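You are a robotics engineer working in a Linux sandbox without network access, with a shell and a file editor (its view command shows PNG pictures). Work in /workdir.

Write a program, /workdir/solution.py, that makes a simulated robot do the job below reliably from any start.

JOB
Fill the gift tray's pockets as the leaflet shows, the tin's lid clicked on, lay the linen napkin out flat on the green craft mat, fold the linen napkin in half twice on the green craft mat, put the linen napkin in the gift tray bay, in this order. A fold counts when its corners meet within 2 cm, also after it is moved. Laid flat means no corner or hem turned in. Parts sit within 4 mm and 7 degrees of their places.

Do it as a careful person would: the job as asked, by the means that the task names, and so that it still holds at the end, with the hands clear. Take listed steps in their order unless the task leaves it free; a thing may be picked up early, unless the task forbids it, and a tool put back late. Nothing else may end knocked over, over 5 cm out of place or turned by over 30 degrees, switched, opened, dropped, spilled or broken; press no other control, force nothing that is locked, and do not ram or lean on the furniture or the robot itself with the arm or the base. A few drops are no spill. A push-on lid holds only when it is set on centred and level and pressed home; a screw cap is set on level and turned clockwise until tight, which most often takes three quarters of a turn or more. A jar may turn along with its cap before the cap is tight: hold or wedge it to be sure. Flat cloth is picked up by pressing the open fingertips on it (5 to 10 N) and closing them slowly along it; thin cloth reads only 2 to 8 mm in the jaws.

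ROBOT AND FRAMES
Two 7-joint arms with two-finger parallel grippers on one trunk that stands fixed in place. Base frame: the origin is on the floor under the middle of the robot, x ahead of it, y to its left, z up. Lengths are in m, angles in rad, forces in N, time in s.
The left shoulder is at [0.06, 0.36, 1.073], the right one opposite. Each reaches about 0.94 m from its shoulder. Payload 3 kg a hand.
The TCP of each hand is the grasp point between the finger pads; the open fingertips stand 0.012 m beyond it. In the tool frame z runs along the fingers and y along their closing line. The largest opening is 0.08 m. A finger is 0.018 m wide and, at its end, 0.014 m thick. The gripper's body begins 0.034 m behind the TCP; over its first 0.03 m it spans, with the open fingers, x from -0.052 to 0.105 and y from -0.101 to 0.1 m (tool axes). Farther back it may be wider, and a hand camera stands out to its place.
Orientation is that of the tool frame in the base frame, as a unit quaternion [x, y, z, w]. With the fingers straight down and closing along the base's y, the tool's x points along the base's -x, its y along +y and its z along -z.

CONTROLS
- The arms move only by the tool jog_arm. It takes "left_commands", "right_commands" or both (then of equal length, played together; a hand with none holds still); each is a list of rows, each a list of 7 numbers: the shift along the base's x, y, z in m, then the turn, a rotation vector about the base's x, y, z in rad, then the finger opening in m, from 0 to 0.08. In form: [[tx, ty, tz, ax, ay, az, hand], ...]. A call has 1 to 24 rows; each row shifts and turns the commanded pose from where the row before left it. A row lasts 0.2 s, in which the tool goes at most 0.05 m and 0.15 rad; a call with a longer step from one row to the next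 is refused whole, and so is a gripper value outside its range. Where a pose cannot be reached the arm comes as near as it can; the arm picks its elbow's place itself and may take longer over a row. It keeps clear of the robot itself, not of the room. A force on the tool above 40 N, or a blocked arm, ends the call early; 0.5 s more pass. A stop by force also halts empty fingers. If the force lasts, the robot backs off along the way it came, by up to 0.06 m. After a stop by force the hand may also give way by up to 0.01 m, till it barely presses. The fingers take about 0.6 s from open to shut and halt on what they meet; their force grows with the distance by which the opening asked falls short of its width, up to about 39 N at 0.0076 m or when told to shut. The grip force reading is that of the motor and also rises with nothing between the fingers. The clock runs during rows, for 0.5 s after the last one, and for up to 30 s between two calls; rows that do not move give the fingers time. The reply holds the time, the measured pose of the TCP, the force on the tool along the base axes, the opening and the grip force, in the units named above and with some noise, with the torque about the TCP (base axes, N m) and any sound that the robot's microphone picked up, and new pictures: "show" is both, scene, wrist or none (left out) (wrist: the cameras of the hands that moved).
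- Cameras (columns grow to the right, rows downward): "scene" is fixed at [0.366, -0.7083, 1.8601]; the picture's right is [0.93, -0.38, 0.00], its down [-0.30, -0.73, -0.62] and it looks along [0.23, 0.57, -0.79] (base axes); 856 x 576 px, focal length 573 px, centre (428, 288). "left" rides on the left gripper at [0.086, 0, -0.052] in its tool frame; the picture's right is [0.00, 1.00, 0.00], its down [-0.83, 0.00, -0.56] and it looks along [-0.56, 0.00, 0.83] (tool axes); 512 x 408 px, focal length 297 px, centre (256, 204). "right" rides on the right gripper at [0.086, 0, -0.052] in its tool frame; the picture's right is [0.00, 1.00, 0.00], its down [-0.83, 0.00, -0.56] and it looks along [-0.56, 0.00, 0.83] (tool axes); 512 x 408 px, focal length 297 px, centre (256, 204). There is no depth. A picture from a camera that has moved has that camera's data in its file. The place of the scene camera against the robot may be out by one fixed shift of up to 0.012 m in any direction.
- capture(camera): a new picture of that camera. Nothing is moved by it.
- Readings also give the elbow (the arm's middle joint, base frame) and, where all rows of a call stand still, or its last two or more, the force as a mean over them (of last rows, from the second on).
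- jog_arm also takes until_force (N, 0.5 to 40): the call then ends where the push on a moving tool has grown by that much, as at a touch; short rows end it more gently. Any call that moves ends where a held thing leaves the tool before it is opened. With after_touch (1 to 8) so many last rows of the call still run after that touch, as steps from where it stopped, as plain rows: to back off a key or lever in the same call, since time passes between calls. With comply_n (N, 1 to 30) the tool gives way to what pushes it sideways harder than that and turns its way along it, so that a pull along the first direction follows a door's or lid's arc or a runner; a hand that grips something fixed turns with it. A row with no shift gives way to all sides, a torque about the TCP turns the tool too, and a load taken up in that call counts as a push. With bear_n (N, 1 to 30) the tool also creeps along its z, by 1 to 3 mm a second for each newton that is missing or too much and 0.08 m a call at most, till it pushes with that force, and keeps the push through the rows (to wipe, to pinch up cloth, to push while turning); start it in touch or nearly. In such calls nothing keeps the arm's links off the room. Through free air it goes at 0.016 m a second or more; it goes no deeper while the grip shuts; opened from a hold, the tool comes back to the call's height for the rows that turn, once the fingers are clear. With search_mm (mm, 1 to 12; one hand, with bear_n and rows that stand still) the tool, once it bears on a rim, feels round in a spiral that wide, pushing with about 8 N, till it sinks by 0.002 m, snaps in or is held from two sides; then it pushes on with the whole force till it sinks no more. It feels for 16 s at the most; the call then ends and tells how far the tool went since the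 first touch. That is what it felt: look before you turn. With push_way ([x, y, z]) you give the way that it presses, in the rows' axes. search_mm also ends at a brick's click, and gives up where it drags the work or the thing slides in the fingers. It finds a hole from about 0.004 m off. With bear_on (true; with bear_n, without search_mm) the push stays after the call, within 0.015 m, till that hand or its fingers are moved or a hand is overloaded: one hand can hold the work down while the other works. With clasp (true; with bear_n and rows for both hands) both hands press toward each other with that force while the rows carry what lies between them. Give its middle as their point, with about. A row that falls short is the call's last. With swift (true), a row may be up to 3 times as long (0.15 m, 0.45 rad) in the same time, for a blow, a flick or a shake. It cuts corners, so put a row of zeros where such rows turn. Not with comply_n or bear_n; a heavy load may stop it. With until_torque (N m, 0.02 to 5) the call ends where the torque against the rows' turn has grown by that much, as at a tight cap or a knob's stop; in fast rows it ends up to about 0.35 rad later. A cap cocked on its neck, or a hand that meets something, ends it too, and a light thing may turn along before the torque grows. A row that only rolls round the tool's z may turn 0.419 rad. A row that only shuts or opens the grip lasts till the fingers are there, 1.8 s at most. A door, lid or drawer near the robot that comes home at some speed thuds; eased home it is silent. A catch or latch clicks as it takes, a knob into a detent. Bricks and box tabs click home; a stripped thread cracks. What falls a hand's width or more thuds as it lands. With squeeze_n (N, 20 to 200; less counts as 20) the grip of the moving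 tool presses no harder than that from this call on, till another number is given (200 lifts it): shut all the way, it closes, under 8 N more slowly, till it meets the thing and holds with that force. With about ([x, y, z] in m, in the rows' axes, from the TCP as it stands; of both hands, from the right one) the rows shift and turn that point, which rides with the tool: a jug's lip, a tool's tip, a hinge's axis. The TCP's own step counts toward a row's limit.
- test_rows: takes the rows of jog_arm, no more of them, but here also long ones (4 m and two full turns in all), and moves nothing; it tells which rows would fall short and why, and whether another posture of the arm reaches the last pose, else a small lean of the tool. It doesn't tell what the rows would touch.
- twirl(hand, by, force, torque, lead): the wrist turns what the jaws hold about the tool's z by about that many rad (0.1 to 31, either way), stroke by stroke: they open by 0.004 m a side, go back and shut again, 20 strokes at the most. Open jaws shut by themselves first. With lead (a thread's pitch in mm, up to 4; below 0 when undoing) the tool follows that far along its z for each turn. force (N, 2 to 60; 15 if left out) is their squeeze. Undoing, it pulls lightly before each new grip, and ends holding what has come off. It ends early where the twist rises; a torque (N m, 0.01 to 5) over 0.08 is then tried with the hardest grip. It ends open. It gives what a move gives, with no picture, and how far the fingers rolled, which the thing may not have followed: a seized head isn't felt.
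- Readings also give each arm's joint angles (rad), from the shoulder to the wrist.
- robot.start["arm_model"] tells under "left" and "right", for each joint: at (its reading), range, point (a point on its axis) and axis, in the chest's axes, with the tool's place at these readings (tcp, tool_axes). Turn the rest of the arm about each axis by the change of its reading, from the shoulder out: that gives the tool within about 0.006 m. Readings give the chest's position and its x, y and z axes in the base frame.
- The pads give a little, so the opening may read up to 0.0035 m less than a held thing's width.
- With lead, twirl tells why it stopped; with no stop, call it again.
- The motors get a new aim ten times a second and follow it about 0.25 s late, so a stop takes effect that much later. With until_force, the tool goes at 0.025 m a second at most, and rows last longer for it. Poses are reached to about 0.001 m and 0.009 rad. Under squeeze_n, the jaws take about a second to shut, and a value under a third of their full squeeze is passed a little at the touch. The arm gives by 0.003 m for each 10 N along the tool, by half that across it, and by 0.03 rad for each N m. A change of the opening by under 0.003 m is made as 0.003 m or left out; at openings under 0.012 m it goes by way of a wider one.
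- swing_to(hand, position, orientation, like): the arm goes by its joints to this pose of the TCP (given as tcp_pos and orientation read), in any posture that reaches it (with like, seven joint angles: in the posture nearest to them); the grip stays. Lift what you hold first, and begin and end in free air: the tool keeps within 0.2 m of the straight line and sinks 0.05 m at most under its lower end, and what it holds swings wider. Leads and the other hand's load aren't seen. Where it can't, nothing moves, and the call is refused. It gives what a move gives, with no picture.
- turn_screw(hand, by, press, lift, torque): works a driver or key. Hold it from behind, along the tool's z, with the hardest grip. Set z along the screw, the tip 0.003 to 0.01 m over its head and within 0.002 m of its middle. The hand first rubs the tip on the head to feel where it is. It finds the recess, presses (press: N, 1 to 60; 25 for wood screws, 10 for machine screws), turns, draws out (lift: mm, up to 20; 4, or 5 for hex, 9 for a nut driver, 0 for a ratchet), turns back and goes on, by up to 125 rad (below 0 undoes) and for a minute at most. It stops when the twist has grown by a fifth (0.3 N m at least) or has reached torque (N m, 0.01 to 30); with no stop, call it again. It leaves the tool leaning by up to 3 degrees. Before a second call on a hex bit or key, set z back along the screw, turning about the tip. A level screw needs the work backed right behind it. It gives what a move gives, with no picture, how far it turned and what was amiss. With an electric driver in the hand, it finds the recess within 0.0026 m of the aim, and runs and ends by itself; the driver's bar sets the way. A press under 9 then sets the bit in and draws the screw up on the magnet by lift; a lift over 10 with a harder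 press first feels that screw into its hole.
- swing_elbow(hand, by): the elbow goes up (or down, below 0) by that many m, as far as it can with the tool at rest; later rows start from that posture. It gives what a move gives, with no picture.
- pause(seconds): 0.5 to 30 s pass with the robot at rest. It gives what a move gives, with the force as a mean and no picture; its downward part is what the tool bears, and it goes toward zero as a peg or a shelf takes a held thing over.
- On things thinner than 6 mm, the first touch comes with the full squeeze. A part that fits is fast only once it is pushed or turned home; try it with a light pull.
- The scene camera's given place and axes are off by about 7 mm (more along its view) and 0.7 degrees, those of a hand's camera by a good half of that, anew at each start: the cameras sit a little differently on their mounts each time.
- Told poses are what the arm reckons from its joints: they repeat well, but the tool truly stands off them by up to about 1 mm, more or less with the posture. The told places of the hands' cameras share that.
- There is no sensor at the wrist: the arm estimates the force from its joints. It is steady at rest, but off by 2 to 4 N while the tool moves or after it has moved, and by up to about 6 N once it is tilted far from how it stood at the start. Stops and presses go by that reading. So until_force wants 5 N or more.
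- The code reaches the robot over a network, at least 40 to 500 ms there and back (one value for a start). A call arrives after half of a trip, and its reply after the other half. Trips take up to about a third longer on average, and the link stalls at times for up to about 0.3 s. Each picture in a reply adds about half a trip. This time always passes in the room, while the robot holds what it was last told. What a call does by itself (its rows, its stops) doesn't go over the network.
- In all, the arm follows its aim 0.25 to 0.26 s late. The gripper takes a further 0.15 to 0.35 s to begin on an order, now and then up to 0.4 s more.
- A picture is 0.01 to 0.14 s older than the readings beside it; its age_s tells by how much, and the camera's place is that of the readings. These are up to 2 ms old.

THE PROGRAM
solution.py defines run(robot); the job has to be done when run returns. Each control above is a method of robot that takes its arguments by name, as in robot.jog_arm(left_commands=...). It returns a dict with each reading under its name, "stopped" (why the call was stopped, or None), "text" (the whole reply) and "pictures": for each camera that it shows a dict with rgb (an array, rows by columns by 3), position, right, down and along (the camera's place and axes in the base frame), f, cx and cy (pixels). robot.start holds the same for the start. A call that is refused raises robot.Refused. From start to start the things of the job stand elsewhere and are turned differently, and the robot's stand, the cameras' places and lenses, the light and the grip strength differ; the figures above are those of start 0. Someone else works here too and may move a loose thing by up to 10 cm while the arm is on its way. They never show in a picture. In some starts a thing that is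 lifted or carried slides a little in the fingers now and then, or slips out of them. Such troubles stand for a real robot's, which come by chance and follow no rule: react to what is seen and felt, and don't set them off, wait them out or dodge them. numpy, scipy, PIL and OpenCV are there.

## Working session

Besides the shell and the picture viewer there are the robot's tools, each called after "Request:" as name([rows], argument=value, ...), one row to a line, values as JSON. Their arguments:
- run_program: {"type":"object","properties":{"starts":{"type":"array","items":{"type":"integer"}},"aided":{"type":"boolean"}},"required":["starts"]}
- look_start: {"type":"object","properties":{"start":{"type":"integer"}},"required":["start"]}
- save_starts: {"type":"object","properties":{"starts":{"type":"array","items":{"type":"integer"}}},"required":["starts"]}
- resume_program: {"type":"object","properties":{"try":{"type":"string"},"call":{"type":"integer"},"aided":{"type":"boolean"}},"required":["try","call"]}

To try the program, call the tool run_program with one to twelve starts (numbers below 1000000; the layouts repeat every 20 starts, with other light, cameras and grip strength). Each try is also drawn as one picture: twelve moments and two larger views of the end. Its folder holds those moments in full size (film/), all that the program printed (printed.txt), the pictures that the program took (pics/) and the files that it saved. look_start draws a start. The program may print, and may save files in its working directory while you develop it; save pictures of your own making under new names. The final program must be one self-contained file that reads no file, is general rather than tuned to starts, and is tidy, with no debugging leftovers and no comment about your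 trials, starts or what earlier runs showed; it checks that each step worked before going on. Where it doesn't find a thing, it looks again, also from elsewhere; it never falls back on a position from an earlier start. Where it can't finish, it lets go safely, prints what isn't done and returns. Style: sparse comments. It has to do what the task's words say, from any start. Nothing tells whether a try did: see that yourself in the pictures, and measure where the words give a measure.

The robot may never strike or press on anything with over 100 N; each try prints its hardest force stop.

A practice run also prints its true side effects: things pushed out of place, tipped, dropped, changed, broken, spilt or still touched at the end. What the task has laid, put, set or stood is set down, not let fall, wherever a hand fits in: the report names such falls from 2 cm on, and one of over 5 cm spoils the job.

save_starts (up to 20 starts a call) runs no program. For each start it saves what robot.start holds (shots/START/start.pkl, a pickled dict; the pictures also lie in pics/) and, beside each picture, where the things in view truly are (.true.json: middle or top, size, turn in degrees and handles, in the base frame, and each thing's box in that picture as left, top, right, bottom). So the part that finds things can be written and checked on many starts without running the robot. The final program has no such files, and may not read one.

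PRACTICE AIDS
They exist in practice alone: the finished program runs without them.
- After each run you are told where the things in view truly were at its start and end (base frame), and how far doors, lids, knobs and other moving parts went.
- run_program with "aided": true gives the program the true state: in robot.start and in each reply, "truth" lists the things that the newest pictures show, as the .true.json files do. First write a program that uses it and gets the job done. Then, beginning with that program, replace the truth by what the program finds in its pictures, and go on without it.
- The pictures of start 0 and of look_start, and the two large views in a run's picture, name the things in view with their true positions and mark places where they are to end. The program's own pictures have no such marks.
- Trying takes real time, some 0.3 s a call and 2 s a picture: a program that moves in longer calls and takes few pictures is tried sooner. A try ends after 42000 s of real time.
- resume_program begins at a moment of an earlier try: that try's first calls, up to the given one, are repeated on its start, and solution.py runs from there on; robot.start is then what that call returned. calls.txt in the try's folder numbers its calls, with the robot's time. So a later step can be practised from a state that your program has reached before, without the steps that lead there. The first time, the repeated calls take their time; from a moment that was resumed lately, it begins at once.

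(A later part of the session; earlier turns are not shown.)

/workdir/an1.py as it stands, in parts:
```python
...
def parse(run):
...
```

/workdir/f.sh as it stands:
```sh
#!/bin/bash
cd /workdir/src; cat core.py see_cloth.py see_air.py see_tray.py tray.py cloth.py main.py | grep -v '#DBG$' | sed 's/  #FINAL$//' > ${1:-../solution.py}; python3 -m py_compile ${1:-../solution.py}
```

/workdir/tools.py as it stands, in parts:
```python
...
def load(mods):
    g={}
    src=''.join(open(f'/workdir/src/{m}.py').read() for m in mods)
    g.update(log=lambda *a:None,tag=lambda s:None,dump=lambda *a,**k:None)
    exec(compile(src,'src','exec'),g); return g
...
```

Request:
run_program(starts=[3,23,43,63,83,103], aided=true)

```text
start 3: the program ran to its end; ended at 119 s after 50 calls; force stops 0; side effects: none; picture: runs/059_start3/film.png
truly, at the start (base frame, m): votive cup middle [0.761, -0.034, 0.757], turned -99.0 degrees; candle tin middle [0.593, -0.197, 0.76], turned -96.0 degrees; sealed scent vial middle [0.505, -0.171, 0.771], turned -41.0 degrees; matchbox middle [0.493, -0.279, 0.758], turned -96.0 degrees; votive candle middle [0.679, -0.232, 0.765], turned -35.0 degrees; tin lid middle [0.436, -0.179, 0.746], turned 97.0 degrees; linen napkin middle [0.776, 0.136, 0.762], its own corners [[0.732, 0.038, 0.745], [0.84, 0.094, 0.741], [0.839, 0.115, 0.75], [0.679, 0.201, 0.756]], 22% lying open; green craft mat top [0.685, 0.55, 0.742], turned -90.0 degrees; gift tray bay top [0.565, 0.107, 0.745], turned -90.0 degrees; wooden gift tray middle [0.565, 0.07, 0.754], turned -90.0 degrees
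truly, at the end (base frame, m): votive cup middle [0.761, -0.034, 0.757], turned -99.0 degrees; candle tin middle [0.593, -0.197, 0.76], turned -96.0 degrees; sealed scent vial middle [0.505, -0.171, 0.771], turned -41.0 degrees; matchbox middle [0.493, -0.279, 0.758], turned -96.0 degrees; votive candle middle [0.679, -0.232, 0.765], turned -35.0 degrees; tin lid middle [0.436, -0.179, 0.746], turned 97.0 degrees; linen napkin middle [0.776, 0.136, 0.762], its own corners [[0.732, 0.038, 0.745], [0.84, 0.094, 0.741], [0.839, 0.115, 0.75], [0.679, 0.201, 0.756]], 22% lying open; green craft mat top [0.685, 0.55, 0.742], turned -90.0 degrees; gift tray bay top [0.565, 0.107, 0.745], turned -90.0 degrees; wooden gift tray middle [0.565, 0.07, 0.754], turned -90.0 degrees; blue flower glass middle [0.665, -0.425, 0.77], turned -90.0 degrees; blue flower glass middle [0.635, -0.51, 0.77], turned -90.0 degrees
w40/40 F2ok [0.4, -0.5, -0.1, 2.7, -0.0, 0.9, 0.0]; w40/40 F2ok [0.4, -0.5, -0.1, 2.7, -0.1, 0.9, 0.1]; w40/40 F2ok [0.4, -0.5, -0.1, 2.7, -0.0, 0.9, 0.0];

start 23: the program ran to its end; ended at 119 s after 50 calls; force stops 0; side effects: none; picture: runs/059_start23/film.png
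truly, at the start (base frame, m): votive cup middle [0.761, -0.034, 0.757], turned -99.0 degrees; candle tin middle [0.593, -0.198, 0.76], turned -96.0 degrees; sealed scent vial middle [0.505, -0.171, 0.771], turned -41.0 degrees; matchbox middle [0.493, -0.279, 0.758], turned -96.0 degrees; votive candle middle [0.679, -0.232, 0.765], turned -35.0 degrees; tin lid middle [0.436, -0.179, 0.746], turned 97.0 degrees; linen napkin middle [0.776, 0.135, 0.762], its own corners [[0.732, 0.038, 0.745], [0.84, 0.094, 0.741], [0.839, 0.115, 0.75], [0.679, 0.2, 0.756]], 22% lying open; green craft mat top [0.685, 0.55, 0.742], turned -90.0 degrees; gift tray bay top [0.565, 0.107, 0.745], turned -90.0 degrees; wooden gift tray middle [0.565, 0.07, 0.754], turned -90.0 degrees
truly, at the end (base frame, m): votive cup middle [0.761, -0.034, 0.757], turned -99.0 degrees; candle tin middle [0.593, -0.198, 0.76], turned -96.0 degrees; sealed scent vial middle [0.505, -0.171, 0.771], turned -41.0 degrees; matchbox middle [0.493, -0.279, 0.758], turned -96.0 degrees; votive candle middle [0.679, -0.232, 0.765], turned -35.0 degrees; tin lid middle [0.436, -0.179, 0.746], turned 97.0 degrees; linen napkin middle [0.776, 0.135, 0.762], its own corners [[0.732, 0.038, 0.745], [0.84, 0.094, 0.741], [0.839, 0.115, 0.75], [0.679, 0.2, 0.756]], 22% lying open; green craft mat top [0.685, 0.55, 0.742], turned -90.0 degrees; gift tray bay top [0.565, 0.107, 0.745], turned -90.0 degrees; wooden gift tray middle [0.565, 0.07, 0.754], turned -90.0 degrees; blue flower glass middle [0.665, -0.425, 0.77], turned -90.0 degrees; blue flower glass middle [0.635, -0.51, 0.77], turned -90.0 degrees
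w40/40 F2ok [0.4, -0.5, -0.0, 2.7, -0.0, 0.9, 0.0]; w40/40 F2ok [0.4, -0.5, -0.1, 2.7, -0.0, 0.9, 0.0]; w40/40 F2ok [0.4, -0.5, -0.0, 2.7, -0.0, 0.9, 0.0];

start 43: the program ran to its end; ended at 114 s after 50 calls; force stops 0; side effects: none; picture: runs/059_start43/film.png
truly, at the start (base frame, m): votive cup middle [0.761, -0.034, 0.757], turned -99.0 degrees; candle tin middle [0.593, -0.198, 0.76], turned -96.0 degrees; sealed scent vial middle [0.505, -0.171, 0.771], turned -41.0 degrees; matchbox middle [0.493, -0.279, 0.758], turned -96.0 degrees; votive candle middle [0.679, -0.232, 0.765], turned -35.0 degrees; tin lid middle [0.436, -0.179, 0.746], turned 97.0 degrees; linen napkin middle [0.776, 0.135, 0.762], its own corners [[0.732, 0.038, 0.745], [0.84, 0.094, 0.741], [0.839, 0.115, 0.75], [0.679, 0.2, 0.756]], 22% lying open; green craft mat top [0.685, 0.55, 0.742], turned -90.0 degrees; gift tray bay top [0.565, 0.107, 0.745], turned -90.0 degrees; wooden gift tray middle [0.565, 0.07, 0.754], turned -90.0 degrees; blue flower glass middle [0.665, -0.425, 0.77], turned -90.0 degrees; gift set leaflet middle [0.926, -0.11, 0.883], turned -90.0 degrees
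truly, at the end (base frame, m): votive cup middle [0.761, -0.034, 0.757], turned -99.0 degrees; candle tin middle [0.593, -0.198, 0.76], turned -96.0 degrees; sealed scent vial middle [0.505, -0.171, 0.771], turned -41.0 degrees; matchbox middle [0.493, -0.279, 0.758], turned -96.0 degrees; votive candle middle [0.679, -0.232, 0.765], turned -35.0 degrees; tin lid middle [0.436, -0.179, 0.746], turned 97.0 degrees; linen napkin middle [0.776, 0.135, 0.762], its own corners [[0.732, 0.038, 0.745], [0.84, 0.094, 0.741], [0.839, 0.115, 0.75], [0.679, 0.2, 0.756]], 22% lying open; green craft mat top [0.685, 0.55, 0.742], turned -90.0 degrees; gift tray bay top [0.565, 0.107, 0.745], turned -90.0 degrees; wooden gift tray middle [0.565, 0.07, 0.754], turned -90.0 degrees; blue flower glass middle [0.665, -0.425, 0.77], turned -90.0 degrees; blue flower glass middle [0.635, -0.51, 0.77], turned -90.0 degrees
w40/40 F2ok [0.4, -0.5, -0.0, 2.7, -0.0, 0.9, 0.0]; w40/40 F2ok [0.4, -0.5, -0.1, 2.7, -0.0, 0.9, 0.0]; w40/40 F2ok [0.4, -0.5, -0.0, 2.7, -0.0, 0.9, 0.0];

start 63: the program ran to its end; ended at 138 s after 50 calls; force stops 0; side effects: none; picture: runs/059_start63/film.png
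truly, at the start (base frame, m): votive cup middle [0.761, -0.034, 0.757], turned -99.0 degrees; candle tin middle [0.593, -0.197, 0.76], turned -96.0 degrees; sealed scent vial middle [0.505, -0.171, 0.771], turned -41.0 degrees; matchbox middle [0.493, -0.279, 0.758], turned -96.0 degrees; votive candle middle [0.679, -0.232, 0.765], turned -35.0 degrees; tin lid middle [0.436, -0.179, 0.746], turned 97.0 degrees; linen napkin middle [0.776, 0.136, 0.762], its own corners [[0.732, 0.038, 0.745], [0.84, 0.094, 0.741], [0.839, 0.115, 0.75], [0.679, 0.201, 0.756]], 22% lying open; green craft mat top [0.685, 0.55, 0.742], turned -90.0 degrees; gift tray bay top [0.565, 0.107, 0.745], turned -90.0 degrees; gift set leaflet middle [0.926, -0.11, 0.883], turned -90.0 degrees; wooden gift tray middle [0.565, 0.07, 0.754], turned -90.0 degrees; blue flower glass middle [0.665, -0.425, 0.77], turned -90.0 degrees; blue flower glass middle [0.755, -0.425, 0.77], turned -90.0 degrees; blue flower glass middle [0.635, -0.51, 0.77], turned -90.0 degrees; blue flower glass middle [0.815, -0.505, 0.77], turned -90.0 degrees
truly, at the end (base frame, m): votive cup middle [0.761, -0.034, 0.757], turned -99.0 degrees; candle tin middle [0.593, -0.197, 0.76], turned -96.0 degrees; sealed scent vial middle [0.505, -0.171, 0.771], turned -41.0 degrees; matchbox middle [0.493, -0.279, 0.758], turned -96.0 degrees; votive candle middle [0.679, -0.232, 0.765], turned -35.0 degrees; tin lid middle [0.436, -0.179, 0.746], turned 97.0 degrees; linen napkin middle [0.776, 0.136, 0.762], its own corners [[0.732, 0.038, 0.745], [0.84, 0.094, 0.741], [0.839, 0.115, 0.75], [0.679, 0.201, 0.756]], 22% lying open; green craft mat top [0.685, 0.55, 0.742], turned -90.0 degrees; gift tray bay top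 [0.565, 0.107, 0.745], turned -90.0 degrees; wooden gift tray middle [0.565, 0.07, 0.754], turned -90.0 degrees; blue flower glass middle [0.665, -0.425, 0.77], turned -90.0 degrees; blue flower glass middle [0.635, -0.51, 0.77], turned -90.0 degrees
w40/40 F2ok [0.4, -0.5, -0.0, 2.7, -0.0, 0.9, 0.0]; w40/40 F2ok [0.4, -0.5, -0.0, 2.7, -0.0, 0.9, 0.0]; w40/40 F2ok [0.4, -0.5, -0.0, 2.7, -0.0, 0.9, 0.0];

start 83: the program ran to its end; ended at 129 s after 50 calls; force stops 0; side effects: none; picture: runs/059_start83/film.png
truly, at the start (base frame, m): votive cup middle [0.761, -0.034, 0.757], turned -99.0 degrees; candle tin middle [0.593, -0.198, 0.76], turned -96.0 degrees; sealed scent vial middle [0.505, -0.171, 0.771], turned -41.0 degrees; matchbox middle [0.493, -0.279, 0.758], turned -96.0 degrees; votive candle middle [0.679, -0.232, 0.765], turned -35.0 degrees; tin lid middle [0.436, -0.179, 0.746], turned 97.0 degrees; linen napkin middle [0.776, 0.135, 0.762], its own corners [[0.732, 0.038, 0.745], [0.84, 0.094, 0.741], [0.839, 0.115, 0.75], [0.679, 0.2, 0.756]], 22% lying open; green craft mat top [0.685, 0.55, 0.742], turned -90.0 degrees; gift tray bay top [0.565, 0.107, 0.745], turned -90.0 degrees; wooden gift tray middle [0.565, 0.07, 0.754], turned -90.0 degrees; blue flower glass middle [0.665, -0.425, 0.77], turned -90.0 degrees; gift set leaflet middle [0.926, -0.11, 0.883], turned -90.0 degrees; blue flower glass middle [0.755, -0.425, 0.77], turned -90.0 degrees; blue flower glass middle [0.635, -0.51, 0.77], turned -90.0 degrees
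truly, at the end (base frame, m): votive cup middle [0.761, -0.034, 0.757], turned -99.0 degrees; candle tin middle [0.593, -0.198, 0.76], turned -96.0 degrees; sealed scent vial middle [0.505, -0.171, 0.771], turned -41.0 degrees; matchbox middle [0.493, -0.279, 0.758], turned -96.0 degrees; votive candle middle [0.679, -0.232, 0.765], turned -35.0 degrees; tin lid middle [0.436, -0.179, 0.746], turned 97.0 degrees; linen napkin middle [0.776, 0.135, 0.762], its own corners [[0.732, 0.038, 0.745], [0.84, 0.094, 0.741], [0.839, 0.115, 0.75], [0.679, 0.2, 0.756]], 22% lying open; green craft mat top [0.685, 0.55, 0.742], turned -90.0 degrees; gift tray bay top [0.565, 0.107, 0.745], turned -90.0 degrees; wooden gift tray middle [0.565, 0.07, 0.754], turned -90.0 degrees; blue flower glass middle [0.665, -0.425, 0.77], turned -90.0 degrees; blue flower glass middle [0.635, -0.51, 0.77], turned -90.0 degrees
w40/40 F2ok [0.4, -0.5, -0.0, 2.7, -0.0, 0.9, 0.0]; w40/40 F2ok [0.4, -0.5, -0.0, 2.7, -0.0, 0.9, 0.0]; w40/40 F2ok [0.4, -0.5, -0.0, 2.7, -0.0, 0.9, 0.0];

start 103: the program ran to its end; ended at 130 s after 50 calls; force stops 1, the hardest at 40 N; side effects: none; picture: runs/059_start103/film.png
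truly, at the start (base frame, m): votive cup middle [0.761, -0.034, 0.757], turned -99.0 degrees; candle tin middle [0.593, -0.198, 0.76], turned -96.0 degrees; sealed scent vial middle [0.505, -0.171, 0.771], turned -41.0 degrees; matchbox middle [0.493, -0.279, 0.758], turned -96.0 degrees; votive candle middle [0.679, -0.232, 0.765], turned -35.0 degrees; tin lid middle [0.436, -0.179, 0.746], turned 97.0 degrees; linen napkin middle [0.776, 0.135, 0.762], its own corners [[0.732, 0.038, 0.745], [0.84, 0.094, 0.741], [0.839, 0.115, 0.75], [0.679, 0.2, 0.756]], 22% lying open; green craft mat top [0.685, 0.55, 0.742], turned -90.0 degrees; gift tray bay top [0.565, 0.107, 0.745], turned -90.0 degrees; wooden gift tray middle [0.565, 0.07, 0.754], turned -90.0 degrees
truly, at the end (base frame, m): votive cup middle [0.761, -0.034, 0.757], turned -99.0 degrees; candle tin middle [0.593, -0.198, 0.76], turned -96.0 degrees; sealed scent vial middle [0.505, -0.171, 0.771], turned -41.0 degrees; matchbox middle [0.493, -0.279, 0.758], turned -96.0 degrees; votive candle middle [0.679, -0.232, 0.765], turned -35.0 degrees; tin lid middle [0.436, -0.179, 0.746], turned 97.0 degrees; linen napkin middle [0.776, 0.135, 0.762], its own corners [[0.732, 0.038, 0.745], [0.84, 0.094, 0.741], [0.839, 0.115, 0.75], [0.679, 0.2, 0.756]], 22% lying open; green craft mat top [0.685, 0.55, 0.742], turned -90.0 degrees; gift tray bay top [0.565, 0.107, 0.745], turned -90.0 degrees; wooden gift tray middle [0.565, 0.07, 0.754], turned -90.0 degrees; blue flower glass middle [0.665, -0.425, 0.77], turned -90.0 degrees; blue flower glass middle [0.635, -0.51, 0.77], turned -90.0 degrees
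w40/40 F2ok [0.4, -0.5, -0.1, 2.7, -0.0, 0.9, 0.0]; w40/40 F2ok [0.4, -0.5, -0.0, 2.7, -0.0, 0.9, 0.0]; w40/40 F2ok [0.4, -0.5, -0.0, 2.7, -0.0, 0.9, 0.0];
```

```bash
cd /workdir; ls runs/059_start103; cat runs/059_start103/calls.txt | head -60 | cut -c1-160; grep -n -i "stop\|short" runs/059_start103/*.txt runs/059_start103/*.log 2>/dev/null | cut -c1-260 | head
```

```text
calls.txt
film
film.png
log.txt
pics
pics.jsonl
printed.txt
solution.py
1 1.7 s jog_arm
2 3.4 s jog_arm
3 7.0 s jog_arm
4 10.7 s jog_arm
5 12.0 s jog_arm
6 15.5 s jog_arm
7 17.0 s jog_arm
8 18.9 s jog_arm
9 20.9 s jog_arm
10 23.8 s jog_arm
11 26.1 s jog_arm
12 29.2 s jog_arm
13 32.4 s jog_arm
14 34.1 s jog_arm
15 36.0 s jog_arm
16 39.5 s jog_arm
17 42.0 s swing_to
18 45.6 s jog_arm
19 49.3 s jog_arm
20 52.7 s jog_arm
21 54.2 s jog_arm
22 57.6 s jog_arm
23 59.1 s jog_arm
24 61.0 s jog_arm
25 63.1 s jog_arm
26 66.0 s jog_arm
27 68.3 s jog_arm
28 71.2 s jog_arm
29 74.4 s jog_arm
30 76.1 s jog_arm
31 78.7 s jog_arm
32 82.1 s jog_arm
33 85.3 s swing_to
34 89.3 s jog_arm
35 93.1 s jog_arm
36 96.6 s jog_arm
37 97.9 s jog_arm
38 99.5 s jog_arm
39 101.3 s jog_arm
40 103.2 s jog_arm
41 105.3 s jog_arm
42 108.2 s jog_arm
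43 110.4 s jog_arm
44 113.3 s jog_arm
45 116.6 s jog_arm
46 118.2 s jog_arm
47 120.5 s jog_arm
48 124.0 s jog_arm
49 126.5 s swing_to
50 130.2 s jog_arm
runs/059_start103/log.txt:51:38 t99.5 w213 jog {'squeeze_n': 200} R [0.5803, 0.2667, 0.7566] F[0.5, -1.0, 0.3] g0.051 0.1N q[0.69, 1.22, 0.26, 1.07, 0.05, 0.6, -0.86] stops so far: 1, the hardest at 40 N stopped in row 4 (right hand): the force on the tool pas
runs/059_start103/log.txt:52:39 t101.3 w217 jog  R [0.5804, 0.2666, 0.7817] F[0.1, 0.4, -1.4] g0.0 14.8N q[0.68, 1.16, 0.26, 1.11, 0.05, 0.61, -0.85] stops so far: 1, the hardest at 40 N
runs/059_start103/log.txt:53:40 t103.2 w220 jog  R [0.5807, 0.2861, 0.8426] F[0.3, -0.9, -2.1] g0.0 14.5N q[0.79, 1.06, 0.14, 1.1, -0.04, 0.67, -0.71] stops so far: 1, the hardest at 40 N
runs/059_start103/log.txt:54:41 t105.3 w224 jog  L [0.5805, 0.4006, 0.7843] F[2.8, 0.3, -1.2] g0.0749 0.1N q[-2.53, -0.83, 2.24, 2.08, 1.37, 1.31, -2.72] stops so far: 1, the hardest at 40 N
runs/059_start103/log.txt:55:42 t108.2 w230 jog {'squeeze_n': 200} L [0.5801, 0.4005, 0.7846] F[2.5, 0.9, -1.1] g0.0 16.3N q[-2.53, -0.83, 2.24, 2.08, 1.37, 1.31, -2.72] stops so far: 1, the hardest at 40 N
runs/059_start103/log.txt:56:43 t110.4 w235 jog  L [0.579, 0.4116, 0.8477] F[1.4, 0.3, -1.8] g0.0 15.6N q[-2.21, -0.73, 2.01, 2.19, 1.17, 1.07, -2.53] R [0.5809, 0.2861, 0.8625] F[-0.4, -0.5, -1.7] g0.0 15.3N q[0.64, 1.04, 0.33, 1.16, 0.1, 0.62, -0.87] stops s
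runs/059_start103/log.txt:58:44 t113.3 w241 jog  L [0.6843, 0.4148, 0.9296] F[2.3, 1.2, -0.5] g0.0 15.8N q[-2.38, -0.8, 2.01, 1.79, 1.05, 1.29, -2.34] R [0.6841, 0.289, 0.9448] F[-1.0, -0.9, -3.1] g0.0 14.5N q[0.45, 1.19, 0.64, 1.06, 0.13, 0.13, -1.33] stops s
runs/059_start103/log.txt:59:45 t116.6 w248 jog  L [0.4679, 0.4185, 0.7816] F[3.4, 1.6, -1.1] g0.0 16.0N q[-2.19, -0.58, 2.13, 2.62, 1.97, 0.78, -3.43] R [0.4686, 0.2924, 0.7977] F[-1.1, -0.1, -1.7] g0.0 14.9N q[1.17, 0.95, -0.17, 1.65, 0.05, -0.07, -0.59] sto
runs/059_start103/log.txt:60:46 t118.2 w252 jog  L [0.4562, 0.4188, 0.7834] F[1.5, 1.3, -0.9] g0.03 0.1N q[-2.17, -0.56, 2.11, 2.65, 1.97, 0.78, -3.45] R [0.4566, 0.2927, 0.8003] F[-0.5, -0.3, -1.1] g0.03 0.0N q[1.2, 0.93, -0.19, 1.68, 0.06, -0.09, -0.57] stop
runs/059_start103/log.txt:61:47 t120.5 w257 jog  L [0.4154, 0.4386, 0.8837] F[1.1, 0.1, -1.4] g0.03 0.0N q[-1.53, -0.4, 1.28, 2.75, 1.11, 0.87, -2.78] R [0.4168, 0.2724, 0.8996] F[0.2, -0.2, -0.6] g0.03 0.0N q[1.34, 0.63, -0.29, 1.93, 0.06, -0.02, -0.55] stops
```

```bash
cd /workdir; ./f.sh; wc -l solution.py; grep -n 'V\[\|log(\|tag(\|dbg\|time\.\|DBG\|FINAL\|truth\|open(\|traceback' solution.py; python3 -m pyflakes solution.py 2>&1 | head; diff final_056.py solution.py; grep -n '#' solution.py | grep -v -- '-----' | head -20; python3 - <<'E'
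import ast,builtins,re
src=open('/workdir/solution.py').read(); t=ast.parse(src)
defined=set(dir(builtins))
for n in ast.walk(t):
    if isinstance(n,(ast.FunctionDef,ast.ClassDef)): defined.add(n.name)
    elif isinstance(n,ast.Name) and isinstance(n.ctx,ast.Store): defined.add(n.id)
    elif isinstance(n,ast.arg): defined.add(n.arg)
    elif isinstance(n,ast.alias): defined.add((n.asname or n.name).split('.')[0])
    elif isinstance(n,ast.ExceptHandler) and n.name: defined.add(n.name)
print('undefined',{n.id for n in ast.walk(t) if isinstance(n,ast.Name) and n.id not in defined})
print('unused',[n.name for n in ast.walk(t) if isinstance(n,(ast.FunctionDef,ast.ClassDef)) and len(re.findall(r'\b'+n.name+r'\b',src))<2])
E
python3 -c "
import pickle,glob
d=pickle.load(open(sorted(glob.glob('/workdir/shots/*/start.pkl'))[0],'rb')); print(d['t'], list(d)[:8])"
```

```text
1751 solution.py
111:        self.light = np.log(cv2.GaussianBlur(self.rgb.astype(np.float32), (0, 0), 0.7) + 4)
324:    light = np.log(cv2.GaussianBlur(rgb.astype(np.float32), (0, 0), 0.8) + 4)
python3.13: No module named pyflakes
66,67c66,67
< def stretch(hand, pos, rot):
<     """Distance from the shoulder to the wrist."""
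---
> def to_wrist(hand, pos, rot):
>     """The way from the shoulder to the wrist, along the tool and across it."""
70,71c70,80
<     axial = v @ z
<     return float(np.hypot(axial, norm(v - axial * z) - 0.088))
---
>     return np.array([v @ z, norm(np.cross(v, z)) - 0.088])
> 
> 
> def stretch(hand, pos, rot):
>     return float(norm(to_wrist(hand, pos, rot)))
> 
> 
> def wrist_bend(hand, pos, rot):
>     """The angle between forearm and tool; near zero the wrist may flip."""
>     way = to_wrist(hand, pos, rot)
>     return bearing(way) - np.arccos(min((0.0476 + way @ way) / (0.7856 * norm(way)), 1)) - 0.212
267a277,287
>     def swing(self, hand, pos, rot, bends):
>         """Goes by the joints into the plain posture, the elbow and wrist bent about so. Tells whether the arm could."""
>         turn = radial(hand, pos) * (-1 if hand == "left" else 1)
>         try:
>             self.call("swing_to", hand=hand, position=pos.tolist(), orientation=rot.as_quat().tolist(),
>                       like=[turn, 0.0, 0.0, bends[0], 0.0, bends[1], bends[2]])
>         except Trouble:
>             return False
>         self.settle(hand)
>         return True
> 
272,277c292,305
<             try:
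<                 self.call("swing_to", hand=hand, position=self.aim[hand][0].tolist(), orientation=self.aim[hand][1].as_quat().tolist(),
<                           like=[radial(hand, self.pos(hand)) * (-1 if hand == "left" else 1), 0.0, 0.0, q[3], 0.0, q[5], q[6]])
<             except Trouble:
<                 return
<             self.settle(hand)
---
>             self.swing(hand, *self.aim[hand], q[[3, 5, 6]])
> 
>     def unjam(self, hand):
>         """Swings an arm that is caught at a joint's stop up into its plain posture."""
>         way = radial(hand, self.pos(hand))
>         return any(self.swing(hand, at(SHOULDER[hand][:2] + out * heading(way), z), upright(way), (2.0, 1.1, 0.0))
>                    for out, z in ((0.55, 1.25), (0.42, 1.3), (0.62, 1.12), (0.48, 1.05)))
> 
>     def reach(self, hand, *goal, **options):
>         """A straight move through free air, made again from the plain posture where it falls short."""
>         stopped = self.travel(*self.route(hand, *goal), **options)
>         if stopped == "fell short" and self.unjam(hand):
>             stopped = self.travel(*self.route(hand, *goal), **options)
>         return stopped
1080c1108,1109
< ROUNDS = 10
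---
> ROUNDS = 16
> LAST_ROUND_AT = 3400
1149,1150c1178,1179
<             pos, rot = self.station(xy, z, angle, roll)["right"]
<             if stretch("right", pos, rot) <= 0.692:
---
>             pose = self.station(xy, z, angle, roll)["right"]
>             if stretch("right", *pose) <= (0.692 if wrist_bend("right", *pose) > 0.13 else 0.68):
1152c1181
<             xy = xy - 0.005 * heading(radial("right", pos) * (z > 0.9))
---
>             xy = xy - 0.005 * heading(radial("right", pose[0]) * (z > 0.9))
1186c1215
<         rig.travel(*rig.route("left", pos, yaw, lean, OPEN))
---
>         rig.reach("left", pos, yaw, lean, OPEN)
1245c1274
<             rig.travel(*rig.route("left", at([0.5, rig.pos("left")[1] + 0.1], max(rig.pos("left")[2], 1.1)), 0.3))
---
>             rig.travel(*rig.route("left", at([0.5, min(rig.pos("left")[1] + 0.1, 0.7)], max(rig.pos("left")[2], 1.1)), 0.3))
1246a1276
>             rig.unjam("right")
1294c1324
<             rig.travel(*rig.route("left", at(self.place.world([0.2, 0.42]), 1.15), 0.0))
---
>             rig.reach("left", at(self.place.world([0.2, 0.42]), 1.15), 0.0)
1298c1328
<                 rig.travel(*rig.route(hand, at(place, z), radial(hand, place)), pace=0.035)
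---
>                 rig.reach(hand, at(place, z), radial(hand, place), pace=0.035)
1608,1609c1638,1643
<         self.move({"left": (goal + at(0.04 * line, 0.01),)}, {"left": (goal,), "pace": 0.015})
<         rig.play({"left": closing(0.075, 8)}, squeeze_n=200)
---
>         for deeper in (0, 0.012, 0.024):
>             bite = goal - at(deeper * line, 0.4 * deeper)
>             self.move({"left": (None, None, 0.075)}, {"left": (goal + at(0.04 * line, 0.01),)}, {"left": (bite,), "pace": 0.015})
>             rig.play({"left": closing(0.075, 8)}, squeeze_n=200)
>             if rig.width("left") >= 0.0027 or not self.holds("right"):
>                 break
1622a1657
>         end += 0.6 * into_reach(end)
1681a1717,1718
>             if self.rig.state["t"] > LAST_ROUND_AT:
>                 break
undefined set()
unused []
0.0 ['stopped', 'text', 't', 'left_tcp_pos', 'left_orientation', 'left_contact_force', 'left_ft_torque', 'left_grip_width']
```

```bash
cd /workdir; cp solution.py final_060.py; md5sum solution.py
```

```text
756d5080a0cfc21f1e08e493e1790bb0  solution.py
```

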